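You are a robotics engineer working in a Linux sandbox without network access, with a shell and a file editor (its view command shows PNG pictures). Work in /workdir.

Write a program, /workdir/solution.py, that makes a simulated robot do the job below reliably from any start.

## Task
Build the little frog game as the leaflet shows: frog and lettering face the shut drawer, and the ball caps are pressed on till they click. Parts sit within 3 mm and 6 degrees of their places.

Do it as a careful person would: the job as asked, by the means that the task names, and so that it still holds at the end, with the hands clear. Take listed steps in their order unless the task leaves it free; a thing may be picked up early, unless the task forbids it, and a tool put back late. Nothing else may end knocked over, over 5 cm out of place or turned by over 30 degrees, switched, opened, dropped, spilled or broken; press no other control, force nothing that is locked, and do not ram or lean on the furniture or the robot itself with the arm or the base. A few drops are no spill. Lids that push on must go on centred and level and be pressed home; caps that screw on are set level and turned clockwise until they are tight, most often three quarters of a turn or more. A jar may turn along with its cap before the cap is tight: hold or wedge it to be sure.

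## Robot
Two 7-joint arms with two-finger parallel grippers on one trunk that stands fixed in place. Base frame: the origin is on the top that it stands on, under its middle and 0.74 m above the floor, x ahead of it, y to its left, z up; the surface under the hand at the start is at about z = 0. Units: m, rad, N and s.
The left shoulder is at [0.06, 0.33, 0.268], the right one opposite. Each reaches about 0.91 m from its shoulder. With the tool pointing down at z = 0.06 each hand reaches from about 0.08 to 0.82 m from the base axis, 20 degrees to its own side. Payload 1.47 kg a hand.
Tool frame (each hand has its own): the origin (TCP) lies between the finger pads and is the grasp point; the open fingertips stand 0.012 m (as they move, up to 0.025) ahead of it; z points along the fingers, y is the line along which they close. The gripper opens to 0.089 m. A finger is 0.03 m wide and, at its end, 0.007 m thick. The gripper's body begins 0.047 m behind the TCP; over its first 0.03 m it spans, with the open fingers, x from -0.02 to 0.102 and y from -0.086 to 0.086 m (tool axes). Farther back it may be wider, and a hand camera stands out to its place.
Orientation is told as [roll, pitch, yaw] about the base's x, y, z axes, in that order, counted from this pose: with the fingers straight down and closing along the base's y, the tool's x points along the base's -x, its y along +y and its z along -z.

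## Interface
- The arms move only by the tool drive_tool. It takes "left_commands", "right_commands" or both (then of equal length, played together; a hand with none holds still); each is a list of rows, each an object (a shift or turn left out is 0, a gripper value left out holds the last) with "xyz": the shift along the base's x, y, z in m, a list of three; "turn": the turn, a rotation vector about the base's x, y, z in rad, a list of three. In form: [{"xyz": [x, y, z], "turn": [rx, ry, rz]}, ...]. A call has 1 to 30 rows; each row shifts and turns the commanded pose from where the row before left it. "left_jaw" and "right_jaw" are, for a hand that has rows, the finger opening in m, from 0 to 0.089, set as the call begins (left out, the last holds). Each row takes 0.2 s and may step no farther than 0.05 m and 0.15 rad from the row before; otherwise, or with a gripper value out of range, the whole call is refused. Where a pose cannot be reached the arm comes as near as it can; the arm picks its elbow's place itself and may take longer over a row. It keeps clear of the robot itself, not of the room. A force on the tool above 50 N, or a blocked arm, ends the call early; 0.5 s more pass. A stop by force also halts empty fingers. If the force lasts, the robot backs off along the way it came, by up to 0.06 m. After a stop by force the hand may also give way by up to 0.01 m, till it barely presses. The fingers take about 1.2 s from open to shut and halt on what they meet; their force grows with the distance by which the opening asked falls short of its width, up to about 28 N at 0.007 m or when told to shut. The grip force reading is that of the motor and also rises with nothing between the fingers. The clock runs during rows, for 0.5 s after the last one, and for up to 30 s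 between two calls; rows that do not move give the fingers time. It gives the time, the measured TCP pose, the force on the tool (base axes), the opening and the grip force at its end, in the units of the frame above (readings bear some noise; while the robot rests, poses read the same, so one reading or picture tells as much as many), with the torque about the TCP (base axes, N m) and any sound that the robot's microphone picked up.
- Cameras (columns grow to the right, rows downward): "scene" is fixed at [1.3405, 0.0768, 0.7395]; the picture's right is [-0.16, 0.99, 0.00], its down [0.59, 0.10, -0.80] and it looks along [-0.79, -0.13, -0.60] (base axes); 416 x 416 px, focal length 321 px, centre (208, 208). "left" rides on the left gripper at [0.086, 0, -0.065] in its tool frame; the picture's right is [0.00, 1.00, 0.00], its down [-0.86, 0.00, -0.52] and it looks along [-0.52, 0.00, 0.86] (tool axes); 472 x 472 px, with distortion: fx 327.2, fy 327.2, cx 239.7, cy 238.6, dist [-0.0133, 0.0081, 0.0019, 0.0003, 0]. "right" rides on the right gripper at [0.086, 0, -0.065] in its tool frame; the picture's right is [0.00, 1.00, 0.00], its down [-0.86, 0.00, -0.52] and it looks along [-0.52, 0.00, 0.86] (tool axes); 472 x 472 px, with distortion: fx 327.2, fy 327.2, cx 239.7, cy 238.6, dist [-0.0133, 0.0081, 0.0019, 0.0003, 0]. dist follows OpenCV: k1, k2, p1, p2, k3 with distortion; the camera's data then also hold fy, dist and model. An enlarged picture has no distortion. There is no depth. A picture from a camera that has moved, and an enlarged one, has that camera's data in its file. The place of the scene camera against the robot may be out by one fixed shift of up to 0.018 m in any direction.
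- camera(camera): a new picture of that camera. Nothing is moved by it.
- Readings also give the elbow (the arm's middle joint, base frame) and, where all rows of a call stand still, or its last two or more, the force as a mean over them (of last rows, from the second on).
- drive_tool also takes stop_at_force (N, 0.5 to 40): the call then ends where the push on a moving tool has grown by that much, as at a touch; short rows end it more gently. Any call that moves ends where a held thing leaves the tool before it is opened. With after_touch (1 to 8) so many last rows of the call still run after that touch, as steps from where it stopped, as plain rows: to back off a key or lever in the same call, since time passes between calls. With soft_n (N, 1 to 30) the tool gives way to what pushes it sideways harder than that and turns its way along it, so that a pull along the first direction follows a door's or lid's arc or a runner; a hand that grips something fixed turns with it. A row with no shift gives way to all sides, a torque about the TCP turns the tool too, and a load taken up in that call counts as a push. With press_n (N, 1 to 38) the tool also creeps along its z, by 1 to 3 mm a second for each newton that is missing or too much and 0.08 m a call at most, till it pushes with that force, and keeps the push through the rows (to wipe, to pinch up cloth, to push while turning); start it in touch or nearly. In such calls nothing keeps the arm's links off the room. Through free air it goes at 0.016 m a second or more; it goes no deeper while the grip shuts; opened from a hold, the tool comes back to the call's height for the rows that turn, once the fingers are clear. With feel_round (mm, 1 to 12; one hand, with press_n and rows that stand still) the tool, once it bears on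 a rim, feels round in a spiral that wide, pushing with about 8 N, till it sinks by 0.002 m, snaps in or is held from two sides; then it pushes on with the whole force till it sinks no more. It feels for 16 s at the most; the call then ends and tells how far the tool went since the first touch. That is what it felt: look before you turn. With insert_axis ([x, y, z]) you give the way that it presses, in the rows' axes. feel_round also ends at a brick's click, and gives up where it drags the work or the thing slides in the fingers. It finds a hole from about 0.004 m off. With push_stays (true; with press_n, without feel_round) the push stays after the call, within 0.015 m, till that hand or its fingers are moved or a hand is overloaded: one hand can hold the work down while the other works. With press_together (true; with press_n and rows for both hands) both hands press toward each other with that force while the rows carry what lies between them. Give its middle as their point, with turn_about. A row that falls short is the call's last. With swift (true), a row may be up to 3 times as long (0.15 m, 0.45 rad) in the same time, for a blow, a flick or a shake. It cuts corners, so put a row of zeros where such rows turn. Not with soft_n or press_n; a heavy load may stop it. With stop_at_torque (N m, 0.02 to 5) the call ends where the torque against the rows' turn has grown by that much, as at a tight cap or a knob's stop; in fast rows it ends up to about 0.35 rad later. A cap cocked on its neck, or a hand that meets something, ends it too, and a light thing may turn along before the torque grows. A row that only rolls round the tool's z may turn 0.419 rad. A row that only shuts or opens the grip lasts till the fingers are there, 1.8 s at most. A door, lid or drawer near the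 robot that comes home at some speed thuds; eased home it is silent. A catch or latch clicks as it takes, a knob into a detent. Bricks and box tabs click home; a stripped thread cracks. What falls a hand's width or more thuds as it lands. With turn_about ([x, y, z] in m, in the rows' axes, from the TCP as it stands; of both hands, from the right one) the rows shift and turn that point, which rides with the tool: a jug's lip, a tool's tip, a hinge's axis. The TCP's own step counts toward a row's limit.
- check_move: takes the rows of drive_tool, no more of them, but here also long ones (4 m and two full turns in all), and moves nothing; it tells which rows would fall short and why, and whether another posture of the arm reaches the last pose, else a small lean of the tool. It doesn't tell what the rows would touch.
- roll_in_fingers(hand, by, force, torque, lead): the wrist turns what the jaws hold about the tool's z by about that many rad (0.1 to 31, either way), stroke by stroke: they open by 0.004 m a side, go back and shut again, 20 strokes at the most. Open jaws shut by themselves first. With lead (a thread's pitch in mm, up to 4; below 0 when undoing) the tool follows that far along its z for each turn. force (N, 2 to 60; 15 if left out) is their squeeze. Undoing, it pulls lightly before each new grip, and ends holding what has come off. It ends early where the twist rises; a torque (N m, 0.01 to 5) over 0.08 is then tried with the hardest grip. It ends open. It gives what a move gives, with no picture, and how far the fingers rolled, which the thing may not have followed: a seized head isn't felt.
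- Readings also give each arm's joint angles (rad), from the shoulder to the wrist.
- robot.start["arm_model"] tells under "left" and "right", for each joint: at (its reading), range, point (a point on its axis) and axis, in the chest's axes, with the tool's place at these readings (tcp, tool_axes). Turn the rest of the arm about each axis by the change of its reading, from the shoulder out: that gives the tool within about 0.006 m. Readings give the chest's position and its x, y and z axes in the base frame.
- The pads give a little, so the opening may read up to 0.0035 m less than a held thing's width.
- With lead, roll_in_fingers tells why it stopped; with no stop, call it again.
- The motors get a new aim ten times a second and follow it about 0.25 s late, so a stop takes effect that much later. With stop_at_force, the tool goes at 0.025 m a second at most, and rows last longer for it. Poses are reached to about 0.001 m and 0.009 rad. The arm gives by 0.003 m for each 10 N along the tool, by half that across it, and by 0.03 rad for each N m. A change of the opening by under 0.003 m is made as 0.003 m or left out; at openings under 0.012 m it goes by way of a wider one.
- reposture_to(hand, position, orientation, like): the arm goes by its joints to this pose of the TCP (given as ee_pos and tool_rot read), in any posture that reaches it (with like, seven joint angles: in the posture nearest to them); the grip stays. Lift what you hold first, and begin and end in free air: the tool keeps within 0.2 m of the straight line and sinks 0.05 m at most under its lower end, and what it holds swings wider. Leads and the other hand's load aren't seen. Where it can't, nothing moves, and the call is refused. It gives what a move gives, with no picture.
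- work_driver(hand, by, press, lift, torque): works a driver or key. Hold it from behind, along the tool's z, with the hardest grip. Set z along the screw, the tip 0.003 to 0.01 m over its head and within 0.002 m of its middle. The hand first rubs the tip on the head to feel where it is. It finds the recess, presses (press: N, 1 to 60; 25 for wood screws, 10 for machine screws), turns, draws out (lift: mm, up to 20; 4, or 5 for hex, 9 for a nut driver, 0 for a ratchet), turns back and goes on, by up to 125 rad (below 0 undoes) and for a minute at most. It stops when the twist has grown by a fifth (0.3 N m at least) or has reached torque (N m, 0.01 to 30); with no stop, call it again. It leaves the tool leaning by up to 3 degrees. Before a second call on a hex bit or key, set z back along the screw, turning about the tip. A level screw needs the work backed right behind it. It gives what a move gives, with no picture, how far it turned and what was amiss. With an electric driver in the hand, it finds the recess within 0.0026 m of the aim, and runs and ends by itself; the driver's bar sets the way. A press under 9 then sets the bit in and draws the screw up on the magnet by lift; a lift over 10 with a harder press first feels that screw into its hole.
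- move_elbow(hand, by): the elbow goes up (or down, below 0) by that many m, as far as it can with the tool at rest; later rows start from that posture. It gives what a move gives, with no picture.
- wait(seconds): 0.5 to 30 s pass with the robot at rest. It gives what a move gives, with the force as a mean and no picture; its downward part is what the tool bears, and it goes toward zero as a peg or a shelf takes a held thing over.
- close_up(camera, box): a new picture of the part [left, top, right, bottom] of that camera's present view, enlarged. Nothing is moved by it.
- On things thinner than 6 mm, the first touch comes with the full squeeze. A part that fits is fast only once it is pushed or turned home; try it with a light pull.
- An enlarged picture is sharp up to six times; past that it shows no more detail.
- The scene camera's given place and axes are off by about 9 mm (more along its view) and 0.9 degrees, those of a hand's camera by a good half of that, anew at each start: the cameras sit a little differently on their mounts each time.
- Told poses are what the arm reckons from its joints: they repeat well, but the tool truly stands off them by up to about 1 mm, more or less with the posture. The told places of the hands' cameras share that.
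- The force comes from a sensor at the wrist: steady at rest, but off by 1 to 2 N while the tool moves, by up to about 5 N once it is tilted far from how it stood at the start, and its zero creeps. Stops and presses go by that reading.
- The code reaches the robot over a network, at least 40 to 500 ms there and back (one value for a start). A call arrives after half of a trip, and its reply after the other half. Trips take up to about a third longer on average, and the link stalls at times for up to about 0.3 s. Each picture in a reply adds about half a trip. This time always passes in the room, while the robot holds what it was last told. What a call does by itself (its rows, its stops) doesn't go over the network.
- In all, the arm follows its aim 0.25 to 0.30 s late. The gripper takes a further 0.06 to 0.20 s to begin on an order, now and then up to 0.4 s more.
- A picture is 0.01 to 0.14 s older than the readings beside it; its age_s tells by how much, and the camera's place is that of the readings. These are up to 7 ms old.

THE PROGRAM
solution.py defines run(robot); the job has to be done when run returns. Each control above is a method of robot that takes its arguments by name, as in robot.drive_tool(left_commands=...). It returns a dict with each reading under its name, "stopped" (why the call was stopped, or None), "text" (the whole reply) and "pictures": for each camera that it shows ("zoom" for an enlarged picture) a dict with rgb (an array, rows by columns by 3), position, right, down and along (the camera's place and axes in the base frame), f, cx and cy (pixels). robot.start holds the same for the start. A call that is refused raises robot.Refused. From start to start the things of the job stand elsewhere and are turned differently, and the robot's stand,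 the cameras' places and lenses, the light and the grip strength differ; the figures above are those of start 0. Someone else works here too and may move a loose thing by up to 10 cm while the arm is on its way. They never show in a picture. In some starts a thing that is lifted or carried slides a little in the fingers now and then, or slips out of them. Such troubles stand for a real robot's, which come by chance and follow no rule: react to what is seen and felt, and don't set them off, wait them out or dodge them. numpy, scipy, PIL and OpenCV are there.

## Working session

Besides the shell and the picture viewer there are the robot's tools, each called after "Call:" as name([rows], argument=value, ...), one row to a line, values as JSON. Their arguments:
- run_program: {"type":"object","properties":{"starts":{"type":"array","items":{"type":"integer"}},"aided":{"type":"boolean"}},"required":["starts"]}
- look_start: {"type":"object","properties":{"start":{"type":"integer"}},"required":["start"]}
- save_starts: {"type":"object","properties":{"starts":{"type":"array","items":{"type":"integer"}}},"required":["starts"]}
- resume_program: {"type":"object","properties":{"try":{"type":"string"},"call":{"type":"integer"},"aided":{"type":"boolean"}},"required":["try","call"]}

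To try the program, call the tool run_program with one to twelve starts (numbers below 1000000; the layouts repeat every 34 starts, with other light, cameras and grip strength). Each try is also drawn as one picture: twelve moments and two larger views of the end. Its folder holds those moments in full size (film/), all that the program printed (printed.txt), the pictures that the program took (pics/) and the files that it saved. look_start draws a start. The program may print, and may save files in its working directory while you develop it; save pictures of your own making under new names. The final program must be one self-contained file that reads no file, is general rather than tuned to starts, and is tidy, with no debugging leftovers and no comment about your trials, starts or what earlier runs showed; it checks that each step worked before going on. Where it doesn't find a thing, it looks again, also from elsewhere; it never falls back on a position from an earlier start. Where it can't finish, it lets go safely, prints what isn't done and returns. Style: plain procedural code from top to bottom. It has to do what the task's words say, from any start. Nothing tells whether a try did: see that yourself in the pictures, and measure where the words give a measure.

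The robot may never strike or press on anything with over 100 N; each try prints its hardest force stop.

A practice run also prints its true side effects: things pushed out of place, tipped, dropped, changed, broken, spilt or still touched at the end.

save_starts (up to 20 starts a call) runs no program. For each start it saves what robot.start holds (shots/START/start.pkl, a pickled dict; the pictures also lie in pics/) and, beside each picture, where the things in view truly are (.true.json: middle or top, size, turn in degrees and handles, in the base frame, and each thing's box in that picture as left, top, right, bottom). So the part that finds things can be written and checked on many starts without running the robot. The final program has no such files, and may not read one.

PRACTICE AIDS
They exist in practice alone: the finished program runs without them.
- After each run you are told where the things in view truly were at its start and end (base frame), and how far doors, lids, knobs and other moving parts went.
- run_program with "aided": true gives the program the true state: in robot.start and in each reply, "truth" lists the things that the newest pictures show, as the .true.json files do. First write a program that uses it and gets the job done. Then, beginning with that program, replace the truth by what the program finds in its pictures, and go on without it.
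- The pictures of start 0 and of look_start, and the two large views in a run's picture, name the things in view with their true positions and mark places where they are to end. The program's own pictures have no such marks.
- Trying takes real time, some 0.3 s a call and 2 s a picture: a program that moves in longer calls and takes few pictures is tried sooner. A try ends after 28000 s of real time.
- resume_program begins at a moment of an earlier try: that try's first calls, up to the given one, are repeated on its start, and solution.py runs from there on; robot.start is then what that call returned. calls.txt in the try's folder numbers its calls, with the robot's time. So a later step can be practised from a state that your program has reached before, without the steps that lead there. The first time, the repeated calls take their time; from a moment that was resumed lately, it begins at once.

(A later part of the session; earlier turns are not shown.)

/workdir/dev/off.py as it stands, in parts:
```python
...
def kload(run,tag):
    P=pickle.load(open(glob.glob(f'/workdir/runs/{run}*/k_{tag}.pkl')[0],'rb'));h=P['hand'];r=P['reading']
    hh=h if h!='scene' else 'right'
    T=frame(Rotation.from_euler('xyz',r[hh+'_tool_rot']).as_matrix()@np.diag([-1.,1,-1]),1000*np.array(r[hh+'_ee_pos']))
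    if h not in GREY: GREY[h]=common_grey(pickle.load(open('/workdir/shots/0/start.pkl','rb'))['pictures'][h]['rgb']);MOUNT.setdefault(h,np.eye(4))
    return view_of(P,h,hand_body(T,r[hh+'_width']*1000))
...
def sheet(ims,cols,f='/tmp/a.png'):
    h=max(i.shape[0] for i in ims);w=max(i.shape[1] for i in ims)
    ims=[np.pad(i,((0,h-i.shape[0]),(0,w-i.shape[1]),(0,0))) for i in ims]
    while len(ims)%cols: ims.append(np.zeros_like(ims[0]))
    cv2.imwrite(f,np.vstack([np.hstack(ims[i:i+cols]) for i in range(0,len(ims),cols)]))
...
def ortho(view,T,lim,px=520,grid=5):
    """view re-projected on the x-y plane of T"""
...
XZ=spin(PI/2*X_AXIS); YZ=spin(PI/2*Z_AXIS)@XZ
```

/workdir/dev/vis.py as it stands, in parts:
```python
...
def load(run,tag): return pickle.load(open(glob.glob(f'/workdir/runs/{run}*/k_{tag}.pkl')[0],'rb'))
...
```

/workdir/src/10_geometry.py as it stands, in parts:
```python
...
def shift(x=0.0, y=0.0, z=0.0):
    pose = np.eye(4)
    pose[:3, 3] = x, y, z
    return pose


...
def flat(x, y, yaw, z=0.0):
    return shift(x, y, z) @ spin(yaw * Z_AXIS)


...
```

```bash
cd /workdir; cat src/30_vision.py; cat dev/off.py
```

```text
# ---------------------------------------------------------------- seeing

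MOUNT = {'right': np.eye(4), 'scene': np.eye(4)}  # where each camera truly is, seen from its told place
GREY = {}  # how a plain grey looks in each camera


def told_eye(picture):
    axes = np.array([picture['right'], picture['down'], picture['along']]).T
    return frame(axes, 1000 * np.asarray(picture['position']))


def common_grey(rgb):
    logs = np.log(rgb[::3, ::3].reshape(-1, 3) + 4.0)
    tint = logs - logs.mean(1, keepdims=True)
    near = np.ones(len(logs), bool)
    for _ in range(5):
        near = norm(tint - np.median(tint[near], 0), axis=1) < 0.1
    return np.median(tint[near], 0) + np.median(logs[near])


def colour_masks(logs):
    """For each colour of the models, how much each pixel looks like it, from 0 to 1."""
    warm, lemon, light = logs[..., 0] - logs[..., 1], logs[..., 1] - logs[..., 2], logs.max(2)
    masks = dict(red=ramp(warm - 0.6 * np.maximum(lemon, 0), 0.27, 0.5),
                 yellow=ramp(lemon - abs(warm - 0.2), 0.42, 0.66),
                 frog=ramp(np.minimum(-1.4 * warm, lemon), 0.26, 0.44),
                 blue=ramp(-lemon, 0.25, 0.45))
    plain = 1 - np.max(list(masks.values()), 0)
    masks['wood'] = plain * ramp(np.minimum(warm, lemon), 0.07, 0.19)
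    masks['green'] = plain * ramp(np.minimum(-warm, lemon + 0.15), 0.08, 0.2)
    plain = plain - masks['wood'] - masks['green']
    masks['hole'] = ramp(-light, -0.55, 0.55)
    masks['cream'] = plain * ramp(light, -0.3, 0.5)
    masks['black'] = (1 - masks['green']) * np.minimum(1, plain + masks['wood'] * 0.5) * ramp(-light, 0.15, 0.75)
    return {colour: mask.astype(np.float32) for colour, mask in masks.items()}


def view_of(picture, camera, hand):
    rgb = cv2.GaussianBlur(picture['rgb'].astype(np.float32), (0, 0), 0.8)
    return dict(camera=camera, told=told_eye(picture), f=picture['f'], hand=hand, rgb=rgb, size=len(rgb),
                centre=np.array([picture['cx'], picture['cy']]) - 0.5,
                masks=colour_masks(np.log(rgb + 4) - GREY[camera]))


def eye_of(view):
    return view['told'] @ MOUNT[view['camera']]


def project(view, points, eye=None):
    seen = carry(inv(eye_of(view) if eye is None else eye), points)
    return view['centre'] + view['f'] * seen[..., :2] / np.maximum(seen[..., 2:], 1)


def rays(view, pixels):
    eye = eye_of(view)
    return eye[:3, 3], unit(np.c_[(pixels - view['centre']) / view['f'], np.ones(len(pixels))] @ eye[:3, :3].T)


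def on_level(origin, directions, height):
    return origin + directions * ((height - origin[2]) / np.minimum(directions[:, 2], -1e-3))[:, None]


def first_hits(origin, directions, bodies):
    """For each ray, how far it goes and the number of the piece that it meets (-1 for none)."""
    reach, which = np.full(len(directions), np.inf), np.full(len(directions), -1)
    number = 0
    for body in bodies:
        start, ways = carry(inv(body['pose']), origin), directions @ body['pose'][:3, :3]
        for piece in body['pieces']:
            offset = piece['middle'] - start
            near = np.flatnonzero(offset @ offset - np.maximum(ways @ offset, 0) ** 2 < piece['radius'] ** 2)
            if len(near):
                slopes = ways[near] @ piece['planes'][:, :3].T + 1e-12
                steps = -(piece['planes'][:, :3] @ start + piece['planes'][:, 3]) / slopes
                enter = np.where(slopes < 0, steps, -np.inf).max(1)
                hit = (enter > 0) & (enter < np.where(slopes > 0, steps, np.inf).min(1)) & (enter < reach[near])
                reach[near[hit]], which[near[hit]] = enter[hit], number
            number += 1
    return reach, which


def colours_of(bodies):
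    return np.array([piece['colour'] for body in bodies for piece in body['pieces']] + [''])


def rim_of(view, body, piece, spacing):
    """Points on the outline of one piece as the camera sees it, with their outward normals in the picture."""
    pixels = project(view, carry(body['pose'], piece['corners']))
    ring = cv2.convexHull(pixels.astype(np.float32), returnPoints=False)[:, 0]
    ring = np.r_[ring, ring[0]]
    sides = np.diff(pixels[ring], axis=0)
    marks = np.r_[0, np.cumsum(norm(sides, axis=1) + 1e-9)]
    places = np.linspace(0, marks[-1], int(np.clip(marks[-1] / spacing, 8, 400)), endpoint=False) + marks[-1] / 997
    side = np.minimum(np.searchsorted(marks, places) - 1, len(sides) - 1)
    share = ((places - marks[side]) / np.diff(marks)[side])[:, None]
    points = piece['corners'][ring[side]] * (1 - share) + piece['corners'][ring[side + 1]] * share
    return points, unit(sides[side, ::-1] * [1, -1])


def outline(view, body, others):
    """The points of a body that the view should show as a change of colour."""
    span = np.ptp(project(view, corners_of(body)), axis=0).max()
    spacing = np.clip(span / 45, 1.5, 9)
    eye = eye_of(view)
    parts = [(number, *rim_of(view, body, piece, spacing)) for number, piece in enumerate(body['pieces'])
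             if piece['colour'] in view['masks'] and carry(inv(eye) @ body['pose'], piece['corners'])[:, 2].min() > 5]
    if not parts:
        return np.zeros((0, 3)), np.zeros((0, 2)), np.zeros(0, str)
    numbers = np.concatenate([np.full(len(points), number) for number, points, _ in parts])
    points, normals = (np.vstack([part[k] for part in parts]) for k in (1, 2))
    places = carry(body['pose'], points)
    pixels = project(view, places)
    bodies = [body, view['hand']] + others
    colours = colours_of(bodies)
    inner = first_hits(*rays(view, pixels - 1.5 * normals), bodies)[1]
    reach, outer = first_hits(*rays(view, pixels + 2.5 * normals), bodies)
    own, beside = colours[numbers], colours[outer]
    good = (inner == numbers) & (beside != own) & (pixels.min(1) > 4) & (pixels.max(1) < view['size'] - 5)
    good &= (reach > norm(places - eye[:3, 3], axis=1) - 12) | ((outer < len(body['pieces'])) & (outer >= 0))
    good &= ~((own == 'black') & np.isin(beside, ('hand', 'hole', 'green')))
    wall = ((project(view, places - 12 * Z_AXIS) - pixels) * normals).sum(1)
    good &= (own != 'hole') | (wall > 0) | (wall < -14)
    return points[good], normals[good], own[good]


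def sample(image, pixels):
    pixels = pixels.astype(np.float32)
    return cv2.remap(image, pixels[..., 0], pixels[..., 1], cv2.INTER_LINEAR, borderMode=cv2.BORDER_REPLICATE)


def match_edges(view, body, others, reach):
    """Looks across the outline, up to reach mm to each side, for the edges that belong to it."""
    points, normals, colours = outline(view, body, others)
    if len(points) == 0:
        return None
    places = carry(body['pose'], points)
    pixels = project(view, places)
    grain = carry(inv(eye_of(view)), places)[:, 2] / view['f']
    half = int(np.clip(reach / np.median(grain), 2, 150)) + 3
    steps = np.arange(-half, half + 1.0)
    line = pixels[:, None] + steps[:, None] * normals[:, None]
    rgb, mask = sample(view['rgb'], line), np.zeros(line.shape[:2])
    for colour in set(colours):
        mask[colours == colour] = sample(view['masks'][colour], line[colours == colour])
    slope = norm(rgb[:, 2:] - rgb[:, :-2], axis=2)[:, 1:-1]
    fall = np.maximum(mask[:, :-4] - mask[:, 4:], 0)
    merit = np.sqrt(slope) * fall * (1 - 0.5 * abs(steps[2:-2]) / half)
    rows, best = np.arange(len(points)), merit[:, 1:-1].argmax(1) + 1
    found = fall[rows, best] > 0.15
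    best = np.clip(best + np.array([slope[rows, best + k] for k in (-1, 0, 1)]).argmax(0) - 1, 1, slope.shape[1] - 2)
    before, peak, after = (slope[rows, best + k] for k in (-1, 0, 1))
    offset = steps[2:-2][best] + np.clip(0.5 * (before - after) / np.minimum(before - 2 * peak + after, -1e-6), -1, 1)
    return dict(view=view, points=points[found], normals=normals[found], grain=grain[found], total=len(points),
                pixels=(pixels + offset[:, None] * normals)[found])


def misses(match, pose, eye=None):
    """How far, in mm, each found edge lies outside the outline of a body at this pose."""
    pixels = project(match['view'], carry(pose, match['points']), eye)
    return ((match['pixels'] - pixels) * match['normals']).sum(1) * match['grain']


def robust_step(errors, slopes, scales, priors, values):
    """Least squares that plays down outliers, with every unknown drawn toward zero by its prior."""
    for widen in (4, 2, 1, 1, 1):
        weights = 1 / (1 + ((errors + slopes @ values) / (scales * widen)) ** 2) ** 2 / scales ** 2
        values = np.linalg.solve(slopes.T @ (slopes * weights[:, None]) + np.diag(1 / np.square(priors)),
                                 -slopes.T @ (errors * weights))
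    return values


def fit(body, views, others, reach, leeway, axes=None, slack=0.0):
    """Moves a body onto its edges in the views.

    leeway tells how freely it may shift along and turn about each of the axes (those of the base if none
    are given), and slack how far each view as a whole may be off. The result carries the share of the
    outline that was found in place, as its score.
    """
    body = dict(body, score=0.0, matches=[])
    pivot = frame(np.eye(3) if axes is None else axes[:3, :3], extent(body)[0])
    start, six = inv(pivot) @ body['pose'], np.zeros(6)
    nudges = np.array([0.1] * 3 + [0.001] * 3)
    for band in np.geomspace(reach, 0.8, 3 + int(np.log2(reach))):
        matches = [match_edges(view, body, others, band) for view in views]
        matches = [match for match in matches if match and len(match['points']) > 5]
        if not matches:
            return dict(body, matches=[])
        errors, slopes, scales = [], [], []
        for k, match in enumerate(matches):
            error = misses(match, body['pose'])
            slope = np.zeros((len(error), 6 + 3 * len(matches)))
            for i, nudge in enumerate(np.diag(nudges)):
                slope[:, i] = (misses(match, pivot @ twist(six + nudge) @ start) - error) / nudges[i]
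            slope[:, 6 + 3 * k:9 + 3 * k] = np.c_[match['normals'], match['grain']]
            errors.append(error - slope[:, :6] @ six)
            slopes.append(slope)
            scales.append(np.maximum(match['grain'] * 1.2, band / 3))
        priors = np.r_[leeway, [slack + 1e-3, slack + 1e-3, 0.5] * len(matches)]
        errors, slopes, scales = np.concatenate(errors), np.vstack(slopes), np.concatenate(scales)
        now = np.r_[six, np.zeros(3 * len(matches))]
        values = robust_step(errors, slopes, scales, priors, now)
        six = values[:6]
        body['pose'] = pivot @ twist(six) @ start
    close = abs(errors + slopes @ values) < np.maximum(2 * scales, 0.6)
    return dict(body, matches=matches, score=close.sum() / (sum(match['total'] for match in matches) + 5))
"""offline helpers: exec src into this namespace"""
import glob,pickle,sys,time,json
for _f in sorted(glob.glob('/workdir/src/[0-9]*.py')): exec(compile(open(_f).read(),_f,'exec'))
np.set_printoptions(precision=2,suppress=True,linewidth=170)
def kload(run,tag):
    P=pickle.load(open(glob.glob(f'/workdir/runs/{run}*/k_{tag}.pkl')[0],'rb'));h=P['hand'];r=P['reading']
    hh=h if h!='scene' else 'right'
    T=frame(Rotation.from_euler('xyz',r[hh+'_tool_rot']).as_matrix()@np.diag([-1.,1,-1]),1000*np.array(r[hh+'_ee_pos']))
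    if h not in GREY: GREY[h]=common_grey(pickle.load(open('/workdir/shots/0/start.pkl','rb'))['pictures'][h]['rgb']);MOUNT.setdefault(h,np.eye(4))
    return view_of(P,h,hand_body(T,r[hh+'_width']*1000))
def draw(view,bodies,others=[],size=520,txt='',found=True):
    k=size/view['size'];im=cv2.resize((255*(view['rgb'][:,:,::-1]/255)**.75).astype(np.uint8),(size,size),interpolation=cv2.INTER_CUBIC)
    for b in bodies:
        p,n,c=outline(view,b,[o for o in others+bodies if o is not b])
        for q in (project(view,carry(b['pose'],p))+.5)*k-.5: cv2.circle(im,tuple((q*16).astype(int)),20,(255,0,255),-1,cv2.LINE_AA,4)
        for m in b.get('matches',[]):
            if m['view'] is view and found:
                for q in (m['pixels']+.5)*k-.5: cv2.circle(im,tuple((q*16).astype(int)),12,(255,255,0),-1,cv2.LINE_AA,4)
    cv2.putText(im,txt,(4,14),0,.5,(0,255,255),1);return im
def sheet(ims,cols,f='/tmp/a.png'):
    h=max(i.shape[0] for i in ims);w=max(i.shape[1] for i in ims)
    ims=[np.pad(i,((0,h-i.shape[0]),(0,w-i.shape[1]),(0,0))) for i in ims]
    while len(ims)%cols: ims.append(np.zeros_like(ims[0]))
    cv2.imwrite(f,np.vstack([np.hstack(ims[i:i+cols]) for i in range(0,len(ims),cols)]))
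def six(T): return np.r_[T[:3,3],Rotation.from_matrix(T[:3,:3]).as_rotvec()/DEG]
def ortho(view,T,lim,px=520,grid=5):
    """view re-projected on the x-y plane of T"""
    a0,a1,b0,b1=lim;s=max(a1-a0,b1-b0)/px
    A,B=np.meshgrid(np.arange(a0,a1,s),np.arange(b1,b0,-s))
    im=sample(view['rgb'],project(view,carry(T,np.dstack([A,B,0*A]))))[:,:,::-1]
    im=(255*(im/255.)**.6).astype(np.uint8).copy();o=im.copy()
    for k in np.arange(np.ceil(a0/grid)*grid,a1,grid):
        x=int(round((k-a0)/s));cv2.line(o,(x,0),(x,9999),(255,255,0),1);[cv2.putText(i,'%g'%k,(x+2,12),0,0.38,(255,0,255),1) for i in(im,o)]
    for k in np.arange(np.ceil(b0/grid)*grid,b1,grid):
        y=int(round((b1-k)/s));cv2.line(o,(0,y),(9999,y),(255,255,0),1);[cv2.putText(i,'%g'%k,(2,y-2),0,0.38,(255,0,255),1) for i in(im,o)]
    return cv2.addWeighted(im,0.75,o,0.25,0)
XZ=spin(PI/2*X_AXIS); YZ=spin(PI/2*Z_AXIS)@XZ
```

```bash
cd /workdir; cat dev/survey_lib.py; cat dev/t.py; cat dev/lay.py; cat dev/mont.py
```

```text
import numpy as np, json, pickle, cv2
from scipy.spatial.transform import Rotation as Rot
np.set_printoptions(precision=4,suppress=True,linewidth=170)
R0=np.diag([-1.,1,-1])
CT=np.array([[0,1,0],[-0.856,0,-0.5165],[-0.5165,0,0.856]]).T
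CP=np.array([0.086,0,-0.065])
S={}
def toolR(rpy): return Rot.from_euler('xyz',rpy).as_matrix()@R0
def Rz(a): return Rot.from_rotvec([0,0,a]).as_matrix()
def Ry(a): return Rot.from_rotvec([0,a,0]).as_matrix()
def down(yaw,pitch=0): return Rz(yaw)@Ry(pitch)@R0
def pose(h): return np.array(S['r'][h+'_ee_pos']),toolR(S['r'][h+'_tool_rot'])
def wrap(a): return (a+np.pi)%(2*np.pi)-np.pi
def heading(R): 
    y=R[:,1]; return np.arctan2(-y[0],y[1])
def j7(h,p,yaw):
    s=-1 if h=='right' else 1
    az=np.arctan2(p[1]-s*0.33,p[0]-0.06)
    return wrap(s*(yaw-az)-np.pi)
def move(h,p,R=None,jaw=None,step=0.04,quiet=False,**kw):
    p0,Ra=pose(h)
    if R is None: R=Ra
    p=np.array(p,float)
    ya,yb=heading(Ra),heading(R)
    dy=wrap(yb-ya); s=-1 if h=='right' else 1
    ja=S['r'][h+'_joint angles'][6]
    je=ja+s*dy+wrap(j7(h,p,ya)-j7(h,p0,ya))
    if abs(je)>np.pi and abs(dy)>0.05: dy-=s*np.sign(je)*2*np.pi
    A=Rz(-ya)@Ra;B=Rz(-yb)@R; w=Rot.from_matrix(B@A.T).as_rotvec()
    n=int(max(np.linalg.norm(p-p0)/step,(abs(dy)+np.linalg.norm(w))/0.14))+1
    rows=[];Rp=Ra
    for i in range(1,n+1):
        Ri=Rz(ya+dy*i/n)@Rot.from_rotvec(w*i/n).as_matrix()@A
        rows.append({'xyz':list((p-p0)/n),'turn':list(Rot.from_matrix(Ri@Rp.T).as_rotvec())});Rp=Ri
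    while rows:
        a={h+'_commands':rows[:30]};rows=rows[30:]
        if jaw is not None:a[h+'_jaw']=jaw
        S['r']=S['robot'].drive_tool(**a,**kw)
        if S['r']['stopped']:break
    r=S['r'];q,Rq=pose(h)
    extra=[l for l in r['text'].split('\n') if not l.split(':')[0] in r and 'joints allow' not in l]
    if not quiet: print(h[0],'t',r['time_s'],q,'err',np.round((q-p)*1000,1),'rot %.3f'%np.linalg.norm(Rot.from_matrix(Rq@R.T).as_rotvec()),'F',r[h+'_force'],'T',r[h+'_ft_torque'],'w',r[h+'_width'],r[h+'_gripper_force'],'j7',r[h+'_joint angles'][6],r['stopped'] or '',extra or '')
    return r
def jaw(h,w,n=7):
    r=S['r']=S['robot'].drive_tool(**{h+'_commands':[{}]*n,h+'_jaw':w});print('jaw',r[h+'_width'],r[h+'_gripper_force'],r[h+'_force'],r[h+'_ft_torque'])
def campose(target,dist,yaw,pitch=0):
    R=down(yaw,pitch); al=(R@CT)[:,2]
    return np.array(target)-al*dist-R@CP,R
def pic(h,tag=None):
    r=S['robot'].camera(camera=h);P=r['pictures'][h];S['P'+h]=P
    keep(P,tag,h);return P
def keep(P,tag,h):
    if tag:
        P=dict(P);P['reading']={k:v for k,v in S['r'].items() if k not in('pictures','text')};P['hand']=h
        pickle.dump(P,open('k_%s.pkl'%tag,'wb'))
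def zoom(h,X,half,tag=None):
    P=S['P'+h];q=np.array(X)-P['position'];z=q@P['along']
    u=P['cx']+P['f']*(q@P['right'])/z;v=P['cy']+P['f']*(q@P['down'])/z;s=max(39,P['f']*half/z)
    N=P['rgb'].shape[0]
    u=np.clip(u,s,N-s);v=np.clip(v,s,N-s)
    Z=S['robot'].close_up(camera=h,box=[int(u-s),int(v-s),int(u+s),int(v+s)])['pictures']['zoom']
    keep(Z,tag,h);return Z
def begin(robot): S['robot']=robot;S['r']=robot.start
def truth(name,r=None): return [t for t in (r or S['robot'].start)['truth'] if t['name']==name]
def fk(h,q):
    m=S['robot'].start['arm_model'][h];R=np.eye(3);t=np.zeros(3)
    for a,p,x in zip(m['axis'],m['point'],np.array(q)-m['at']):
        Q=Rot.from_rotvec(np.array(a)/np.linalg.norm(a)*x).as_matrix();t=t+R@(p-Q@p);R=R@Q
    return R@m['tcp']+t+S['robot'].start['chest position'],R@np.array(m['tool_axes']).T
def posture(h,q):
    p,R=fk(h,q);S['r']=S['robot'].reposture_to(hand=h,position=list(p),orientation=list(Rot.from_matrix(R@R0.T).as_euler('xyz')),like=list(q))
    print('posture',p,S['r'][h+'_joint angles'],S['r']['time_s'])
def run(robot):
    begin(robot)
    def tr(name):
        r=robot.camera(camera='scene');t=truth(name,r)[0];print(name,t['centre'],t['yaw'],t['tilt']);return np.array(t['centre'])*[1,1,0],np.radians(t['yaw'])
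    move('left',[0.3,0.65,0.42],down(1.5))
    posture('left',[-2.3,.35,0,.9,0,1.5,-1])
    for k in range(3):
        c,a=tr('game case');P=c+Rz(a)@[.109,.099,0];y=a
        move('right',P+[0,0,.3],down(y),jaw=.05,quiet=True)
        move('right',P+[0,0,.215],down(y),quiet=True)
        if np.linalg.norm(tr('game case')[0]-c)<.002:break
    move('right',P+[0,0,.155],down(y),stop_at_force=10);jaw('right',0)
    if S['r']['right_width']<.015: return
    st={'c':c.copy(),'a':a}
    def walk(dc,da,n,amp,per):
        rows=[];arm=np.array([.109,.099,0]);prev=st['c']+Rz(st['a'])@arm;pa=st['a']
        for i in range(1,n*per+1):
            f=i/(n*per);ph=i/per
            tri=2/np.pi*np.arcsin(np.sin(ph*np.pi/2))
            aa=st['a']+da*f;q=st['c']+np.array(dc)*f+Rz(aa)@arm*(1+tri*amp/.147)
            rows.append({'xyz':list(q-prev),'turn':[0,0,aa-pa]});prev=q;pa=aa
        st['c']+=dc;st['a']+=da
        r=S['r']=robot.drive_tool(right_commands=rows)
        print('walk',n,amp,per,r['time_s'],r['right_force'],r['right_ft_torque'],r['right_width'],r['stopped'],'want',st['c'],np.degrees(st['a']));tr('game case')
    walk([-.0,.02,0],0,12,.008,2)
    walk([0,0,0],-.2,12,.008,2)
    walk([0,0,0],-.2,24,.005,1)
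    walk([0,0,0],-.4,24,.008,1)
    walk([0,0,0],-.5,28,.008,1)
    walk([0,0,0],-.4,12,.012,2)
    print(S['r']['right_joint angles'])
    p,R=pose('right')
    jaw('right',.05);move('right',p+[0,0,.15])
import json,numpy as np,cv2,sys
ims=[]
S=420
for s in map(int,sys.argv[1:]):
    th=json.load(open(f'shots/{s}/pics/000_scene.true.json'))['things']
    im=np.full((S,S,3),255,np.uint8)
    P=lambda p:(int(S/2-(p[1]+0.15)*S/1.15),int(S-(p[0]+.05)*S/1.15))
    cv2.circle(im,P((0.06,-.33)),int(.72*S/1.15),(200,200,200),1);cv2.circle(im,P((0.06,.33)),int(.72*S/1.15),(200,200,200),1)
    cv2.circle(im,P((0.06,-.33)),4,(0,0,0),-1);cv2.circle(im,P((0.06,.33)),4,(0,0,0),-1)
    a=np.array([.707,.707])*.49;u=np.array([.707,-.707]);cv2.line(im,P(a-u),P(a+u),(0,0,0),1)
    for t in th:
        c=np.array(t['centre'][:2]);a=np.radians(t['yaw']);R=np.array([[np.cos(a),-np.sin(a)],[np.sin(a),np.cos(a)]]);sx,sy=np.array(t['size'][:2])/2
        if t['name']=='ball cap':sx=.0175
        col={'game case':(0,120,0),'score drawer':(0,160,200),'frog':(0,220,0),'ball cap':(0,0,255),'mill wheel':(255,0,255)}.get(t['name'],(90,90,90))
        cv2.polylines(im,[np.array([P(c+R@[i*sx,j*sy]) for i,j in((1,1),(1,-1),(-1,-1),(-1,1))])],True,col,2)
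        if t['name']=='game case': cv2.polylines(im,[np.array([P(c+R@p) for p in((.11,-.11),(.11,-.35),(-.11,-.35),(-.11,-.11))])],True,(255,150,0),1)
        if t['name'] in('score drawer','frog'): cv2.line(im,P(c),P(c+R@[0,-sy-.02]),col,2)
    cv2.putText(im,str(s),(5,20),0,.7,(0,0,0),2);ims.append(im)
while len(ims)%4: ims.append(ims[0]*0)
cv2.imwrite('/tmp/a.png',np.vstack([np.hstack(ims[i:i+4]) for i in range(0,len(ims),4)]))
import sys,pickle,glob,numpy as np,cv2
# usage: mont.py run cols size tag tag ...   (tags: k_ pickles or pics file stems); output /tmp/a.png
run=glob.glob('/workdir/runs/%s*'%sys.argv[1])[0];cols=int(sys.argv[2]);sz=int(sys.argv[3]);ims=[]
for t in sys.argv[4:]:
    f=glob.glob(f'{run}/k_{t}.pkl')
    if f: im=pickle.load(open(f[0],'rb'))['rgb'][:,:,::-1]
    else: im=cv2.imread((glob.glob(f'{run}/pics/{t}*.png')+glob.glob(f'{run}/{t}*.png')+glob.glob(f'{run}/film/{t}*.png'))[0])
    im=cv2.resize(im,(sz,sz),interpolation=cv2.INTER_CUBIC if sz>im.shape[0] else cv2.INTER_AREA)
    im=(255*(im/255.)**0.75).astype(np.uint8)
    cv2.putText(im,t,(4,14),0,0.5,(255,0,255),1);ims.append(im)
while len(ims)%cols: ims.append(np.zeros_like(ims[0]))
cv2.imwrite('/tmp/a.png',np.vstack([np.hstack(ims[i:i+cols]) for i in range(0,len(ims),cols)]))
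```

View /workdir/start0/pics/000_scene.png

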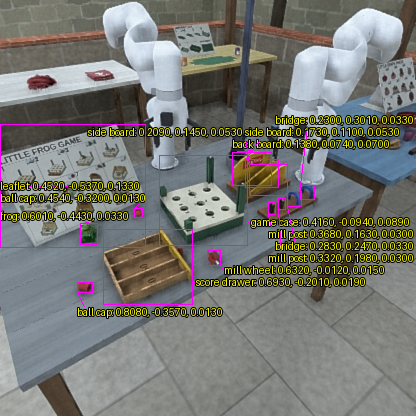

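```bash
cd /workdir; python -c "
import pickle,json
s=pickle.load(open('shots/0/start.pkl','rb'))
print(s.keys())
print(json.dumps(s['arm_model'],default=lambda a:a.tolist()))
print({k:(v if k!='rgb' else v.shape) for k,v in s['pictures']['right'].items()})
for t in json.load(open('shots/0/pics/000_scene.true.json'))['things']: print(t)
"; python dev/lay.py 0 1 2 3 4 5 6 7 8 9 10 11; ls runs/009_start0 runs/012_start0 runs/017_start15
```

```text
dict_keys(['stopped', 'text', 'time_s', 'left_ee_pos', 'left_tool_rot', 'left_force', 'left_ft_torque', 'left_width', 'left_gripper_force', 'left_joint angles', 'left_elbow', 'right_ee_pos', 'right_tool_rot', 'right_force', 'right_ft_torque', 'right_width', 'right_gripper_force', 'right_joint angles', 'right_elbow', 'chest position', 'chest axes', 'pictures', 'arm_model'])
{"left": {"at": [1.31545, -0.32742, -0.85451, 2.056, -0.25412, 1.31493, -2.58536], "range": [[-3.05433, 3.05433], [-2.02458, 2.05949], [-3.05433, 3.05433], [-0.05236, 3.15905], [-3.05433, 3.05433], [-1.65806, 3.10669], [-3.05433, 3.05433]], "point": [[0.06, 0.33, 0.0], [0.06, 0.33, 0.0], [0.0362, 0.4212, 0.2775], [0.0828, 0.3996, 0.2886], [0.3909, 0.2319, 0.2738], [0.3909, 0.2319, 0.2738], [0.4554, 0.192, 0.1767]], "axis": [[0.0, 0.0, -1.0], [0.9676, 0.2526, 0.0], [0.0813, -0.3112, -0.9469], [0.4549, 0.8569, -0.2426], [-0.8224, 0.5087, 0.2548], [0.5261, 0.8504, 0.0005], [0.0013, -0.0013, 1.0]], "slides": [false, false, false, false, false, false, false], "tcp": [0.4552, 0.1922, 0.0269], "tool_axes": [[-1.0, -0.0021, 0.0013], [-0.0021, 1.0, 0.0013], [-0.0013, 0.0013, -1.0]]}, "right": {"at": [1.15523, -0.37071, -0.66078, 2.15513, -0.23283, 1.29277, -2.54801], "range": [[-3.05433, 3.05433], [-2.02458, 2.05949], [-3.05433, 3.05433], [-0.05236, 3.15905], [-3.05433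, 3.05433], [-1.65806, 3.10669], [-3.05433, 3.05433]], "point": [[0.06, -0.33, 0.0], [0.06, -0.33, 0.0], [0.0172, -0.4271, 0.2731], [0.0622, -0.4048, 0.2882], [0.3624, -0.2238, 0.2662], [0.3624, -0.2238, 0.2662], [0.4253, -0.1813, 0.1692]], "axis": [[0.0, 0.0, 1.0], [-0.9149, 0.4037, 0.0], [-0.1462, -0.3314, 0.9321], [-0.4914, 0.8421, 0.2223], [0.7968, 0.5378, -0.2756], [-0.5593, 0.829, 0.0006], [-0.0013, -0.0001, -1.0]], "slides": [false, false, false, false, false, false, false], "tcp": [0.4251, -0.1813, 0.0194], "tool_axes": [[-1.0, 0.0001, 0.0013], [0.0001, 1.0, -0.0001], [-0.0013, -0.0001, -1.0]]}}
{'position': array([ 0.339 , -0.1804,  0.3521]), 'right': array([ 1.7e-03,  1.0e+00, -3.0e-04]), 'down': array([ 0.8564, -0.0012,  0.5164]), 'along': array([ 0.5164, -0.0012, -0.8564]), 'f': 327.2, 'cx': 239.7, 'cy': 238.6, 'fy': 327.2, 'dist': array([-0.0133,  0.0081,  0.0019,  0.0003,  0.    ]), 'model': 'radial', 'age_s': 0.053, 'rgb': (472, 472, 3)}
{'name': 'game case', 'centre': [0.416, -0.094, 0.089], 'size': [0.24, 0.22, 0.177], 'yaw': 38.0, 'tilt': 0, 'foot_top_z': [0.0, 0.177], 'box': [159, 155, 247, 245]}
{'name': 'back board', 'centre': [0.138, 0.074, 0.07], 'size': [0.206, 0.006, 0.132], 'yaw': 135.0, 'tilt': 0, 'foot_top_z': [0.004, 0.136], 'box': [232, 152, 271, 185]}
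{'name': 'side board', 'centre': [0.173, 0.11, 0.053], 'size': [0.186, 0.006, 0.098], 'yaw': 135.0, 'tilt': 0, 'foot_top_z': [0.004, 0.102], 'box': [245, 159, 278, 187]}
{'name': 'side board', 'centre': [0.209, 0.145, 0.053], 'size': [0.186, 0.006, 0.098], 'yaw': 135.0, 'tilt': 0, 'foot_top_z': [0.004, 0.102], 'box': [249, 164, 287, 195]}
{'name': 'frog', 'centre': [0.601, -0.443, 0.033], 'size': [0.046, 0.064, 0.066], 'yaw': 111.0, 'tilt': 0, 'foot_top_z': [0.0, 0.066], 'box': [80, 223, 97, 244]}
{'name': 'mill post', 'centre': [0.368, 0.163, 0.03], 'size': [0.012, 0.018, 0.05], 'yaw': 135.0, 'tilt': 0, 'foot_top_z': [0.005, 0.055], 'box': [268, 202, 275, 214]}
{'name': 'bridge', 'centre': [0.283, 0.247, 0.033], 'size': [0.058, 0.012, 0.056], 'yaw': -135.0, 'tilt': 0, 'foot_top_z': [0.005, 0.061], 'box': [287, 191, 301, 206]}
{'name': 'mill post', 'centre': [0.332, 0.198, 0.03], 'size': [0.012, 0.018, 0.05], 'yaw': 135.0, 'tilt': 0, 'foot_top_z': [0.005, 0.055], 'box': [278, 198, 285, 209]}
{'name': 'bridge', 'centre': [0.23, 0.301, 0.033], 'size': [0.058, 0.012, 0.056], 'yaw': -135.0, 'tilt': 0, 'foot_top_z': [0.005, 0.061], 'box': [300, 185, 314, 199]}
{'name': 'mill wheel', 'centre': [0.632, -0.012, 0.015], 'size': [0.062, 0.029, 0.029], 'yaw': -143.0, 'tilt': 0, 'foot_top_z': [0.0, 0.029], 'box': [207, 250, 220, 265]}
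{'name': 'score drawer', 'centre': [0.693, -0.201, 0.019], 'size': [0.216, 0.227, 0.037], 'yaw': -140.0, 'tilt': 0, 'foot_top_z': [0.0, 0.037], 'box': [103, 229, 192, 304]}
{'name': 'ball cap', 'centre': [0.454, -0.32, 0.013], 'size': [0.025, 0.025, 0.035], 'yaw': 39.0, 'tilt': 90, 'foot_top_z': [0.0, 0.025], 'box': [134, 208, 142, 217]}
{'name': 'ball cap', 'centre': [0.808, -0.357, 0.013], 'size': [0.025, 0.025, 0.035], 'yaw': -92.0, 'tilt': 90, 'foot_top_z': [0.0, 0.025], 'box': [77, 282, 92, 292]}
{'name': 'leaflet', 'centre': [0.452, -0.537, 0.133], 'size': [0.42, 0.193, 0.265], 'yaw': 141.0, 'tilt': 0, 'foot_top_z': [0.0, 0.265], 'box': [0, 124, 145, 247]}
runs/009_start0:
calls.txt
film
film.png
k_pA.pkl
k_pA0.pkl
k_pAw.pkl
k_pB.pkl
k_pBw.pkl
k_pT.pkl
k_pT0.pkl
k_pTw.pkl
k_pg.pkl
k_ph.pkl
k_ph0.pkl
k_ph1.pkl
k_sA.pkl
k_sA0.pkl
k_sA1.pkl
k_sAw.pkl
pics
printed.txt
solution.py

runs/012_start0:
calls.txt
film
film.png
k_B180.pkl
k_B90.pkl
k_Bg.pkl
k_Bh.pkl
k_K180.pkl
k_K90.pkl
k_Kc180.pkl
k_Kc90.pkl
k_Kg.pkl
k_Kh.pkl
k_g180_12.pkl
k_g90_12.pkl
k_g90_45.pkl
k_g90_89.pkl
k_h180_12.pkl
k_h90_12.pkl
k_h90_45.pkl
k_h90_89.pkl
k_own12.pkl
k_own45.pkl
k_own89.pkl
pics
printed.txt
solution.py

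runs/017_start15:
calls.txt
film
film.png
pics
printed.txt
solution.py
```

View /tmp/a.png

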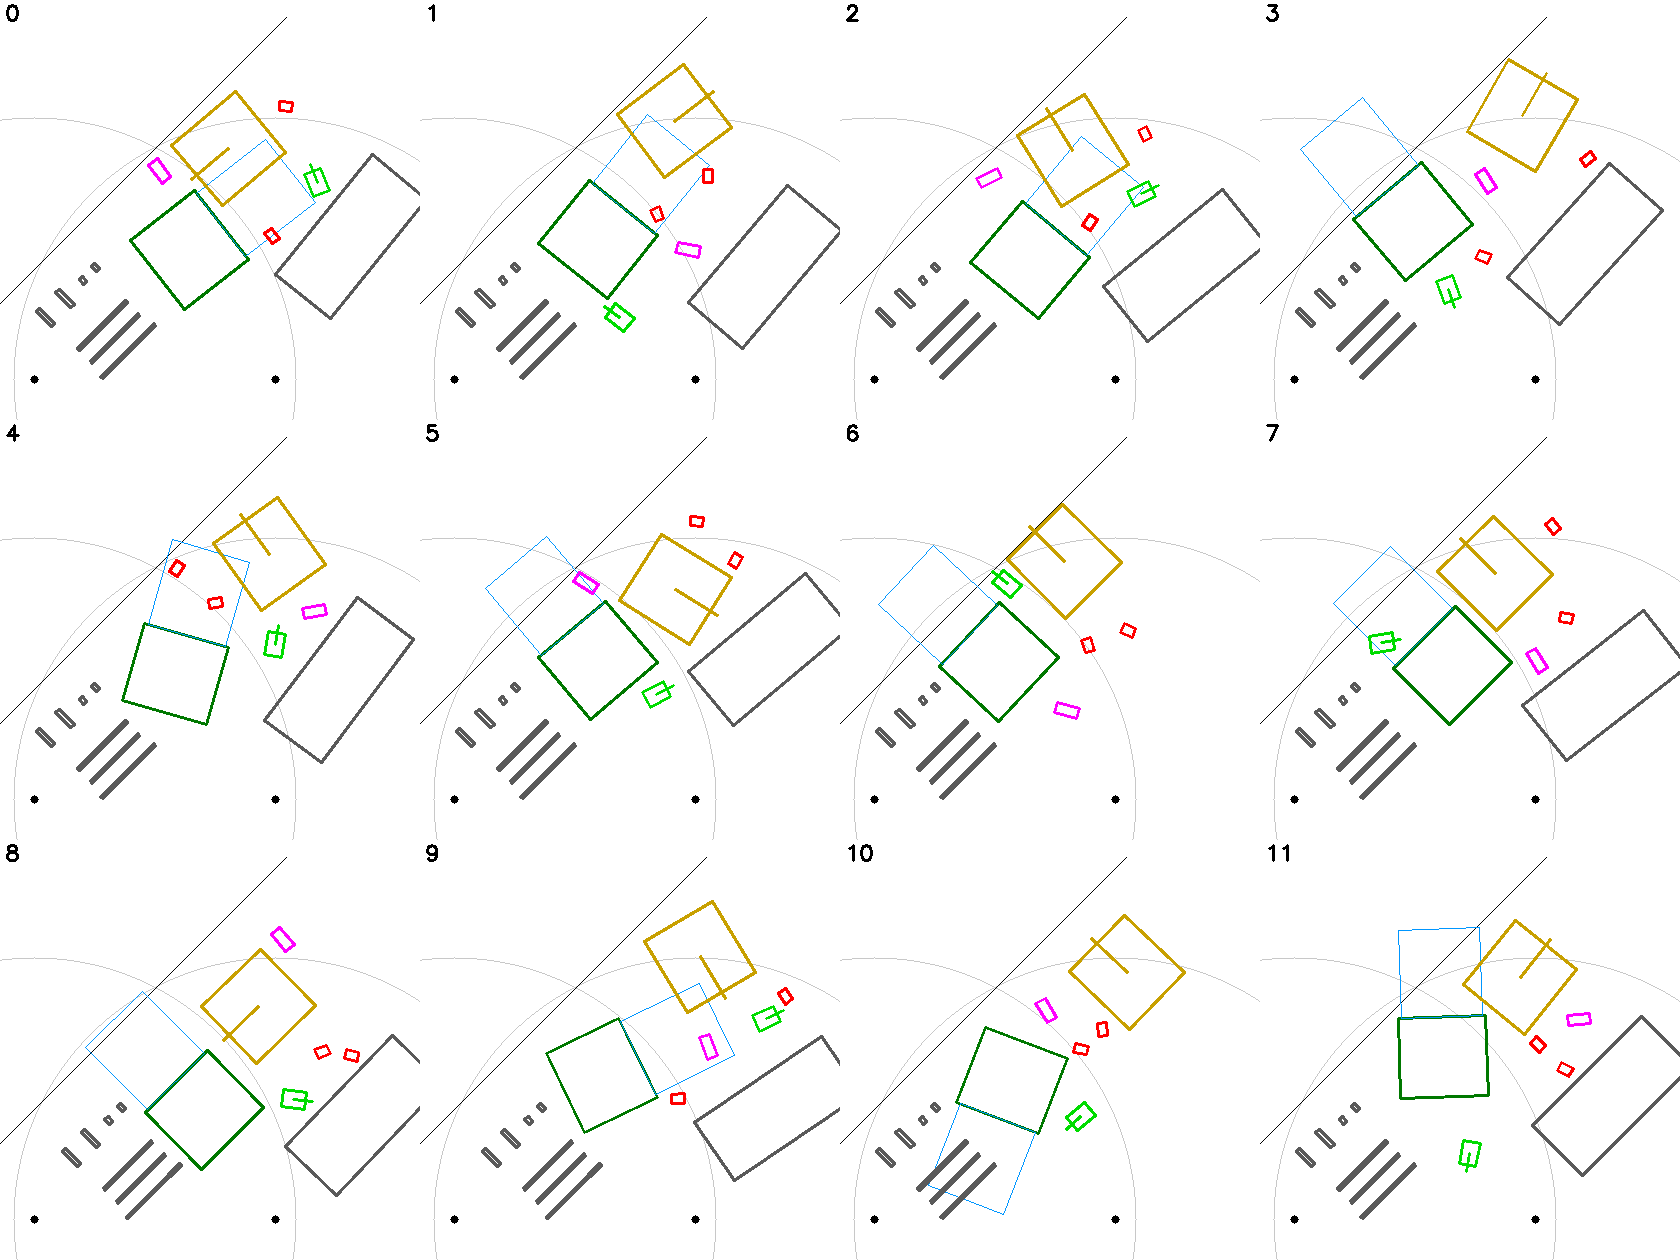

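```bash
cd /workdir; python dev/mont.py 009 3 500 pTw pAw pBw sAw sA sA0
```

```text
(no output)
```

View /tmp/a.png

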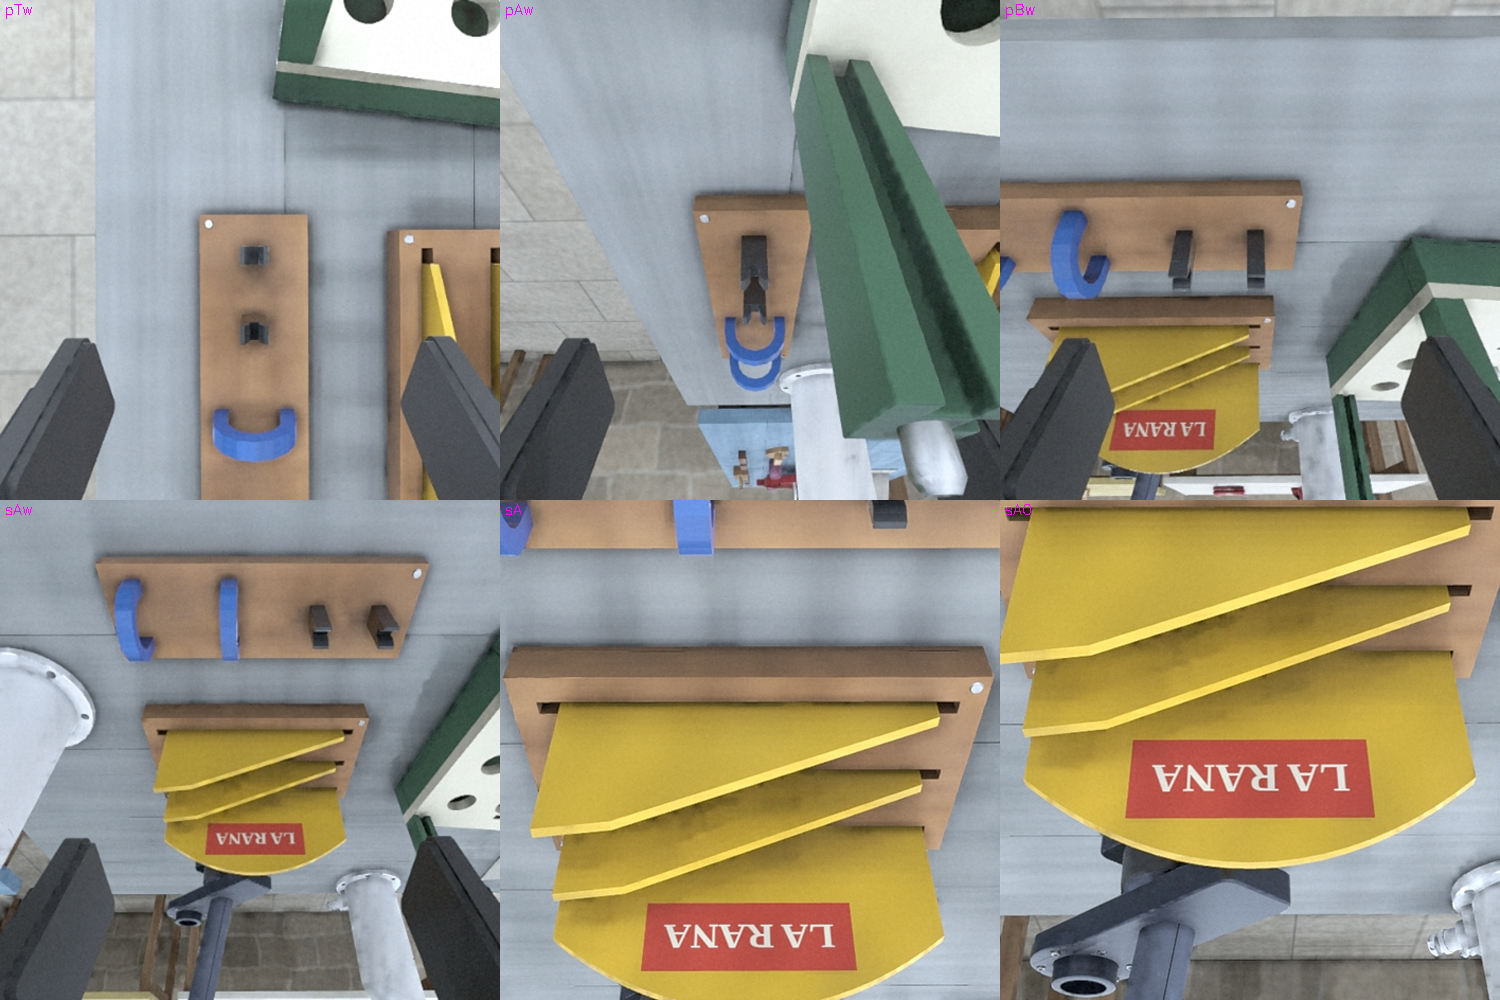

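```bash
cd /workdir; cat dev/shape.py; cat > /tmp/t.py <<'E'
exec(open('/workdir/dev/off.py').read())
V={t:kload('009',t) for t in 'pTw pAw pBw sAw sA sA0 sA1'.split()}
A=flat(368,163,135*DEG,15);B=flat(138,74,135*DEG,20)
sheet([ortho(V['pTw'],A,(-60,260,-160,160),640,20),ortho(V['sAw'],A,(-60,260,-160,160),640,20),ortho(V['sA'],B,(-160,160,-220,100),640,20),ortho(V['pTw'],B,(-160,160,-220,100),640,20),
 ortho(V['sA'],flat(209,145,135*DEG,4)@XZ,(-120,120,-60,180),640,10),ortho(V['sA0'],flat(138,74,135*DEG,4)@shift(0,-3,0)@XZ,(-120,120,-60,180),640,10)],3)
E
python /tmp/t.py
```

```text
exec(open('/workdir/dev/off.py').read())
def anchors(pieces,pts):
    V=np.vstack([p['corners'] for p in pieces]);off=np.cumsum([0]+[len(p['corners']) for p in pieces]);E=[]
    for p,o in zip(pieces,off):
        n=len(p['corners'])
        if n<=24: E+= [(o+i,o+j) for i in range(n) for j in range(i)]
        else: E+=[(o+f[i],o+f[j]) for f in p['faces'] for i,j in((0,1),(1,2),(0,2))]
    E=np.array(E);A=V[E[:,0]];D=V[E[:,1]]-A;out=[]
    for x in pts:
        t=(((x-A)*D).sum(1)/((D*D).sum(1)+1e-12)).clip(0,1);k=norm(A+t[:,None]*D-x,axis=1).argmin();out.append((*E[k],t[k]))
    out=np.array(out);return out[:,0].astype(int),out[:,1].astype(int),out[:,2:]
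def shapefit(build,p0,sig,views,pose,psig,groups=None,mount=None,bands=(4,2,1.5,1,1),others=[],vs=(.4,.002),msig=1e-3):
    names=list(p0);p=np.array([p0[n] for n in names],float);p00=p.copy();sig=np.array([sig.get(n,sig['*']) for n in names])
    groups=list(range(len(views))) if groups is None else groups;G=max(groups)+1
    x=np.zeros(12+6*G);told=[v['told'].copy() for v in views];cam=views[0]['camera'];M0=MOUNT[cam].copy()
    pri=np.r_[sig,psig,np.array([5,5,5,.01,.01,.01])*msig,np.tile([vs[0]]*3+[vs[1]]*3,G)]
    Bd=lambda p:build(type('P',(),dict(zip(names,p))))
    def eye(k,x): return told[k]@twist(x[12+6*groups[k]:18+6*groups[k]])@M0@twist(x[6:12])
    for band in bands:
        pcs=Bd(p);T=pose@twist(x[:6]);b=dict(pose=T,pieces=pcs);Ms=[]
        for k,v in enumerate(views):
            v['told']=eye(k,x)@inv(M0);m=match_edges(v,b,others,band)
            if m and len(m['points'])>3: m['k']=k;m['a']=anchors(pcs,m['points']);Ms.append(m)
        V0=np.vstack([q['corners'] for q in pcs]);dV=np.array([(np.vstack([q['corners'] for q in Bd(p+e*.01)])-V0)/.01 for e in np.eye(len(p))]).reshape(len(p),-1,3);pp=p.copy()
        def res(y):
            V=V0+np.tensordot(y[:len(p)]-pp,dV,1);xx=y[len(p):];T=pose@twist(xx[:6]);o=[]
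            for m in Ms:
                i,j,t=m['a'];e=misses(dict(m,points=V[i]*(1-t)+V[j]*t),T,eye(m['k'],xx))/np.maximum(m['grain'],band/6)
                o.append(np.sign(e)*np.sqrt(np.log1p(e*e)))
            return np.concatenate(o+[(y-np.r_[p00,0*xx])/pri])
        r=optimize.least_squares(res,np.r_[p,x],x_scale=np.minimum(pri,1),max_nfev=12);p,x=r.x[:len(p)],r.x[len(p):]
    sd=np.sqrt(np.diag(inv(r.jac.T@r.jac)))
    for k,v in enumerate(views): v['told']=eye(k,x)@inv(M0)
    print('  '.join('%s=%.2f(%.2f)'%a for a in zip(names,p,sd)));T=pose@twist(x[:6]);print('pose',six(T),'mount',six(M0@twist(x[6:12]))*[1,1,1,17.45,17.45,17.45],'rms',r.fun.std())
    return dict(pose=T,pieces=Bd(p),matches=Ms),M0@twist(x[6:12])
```

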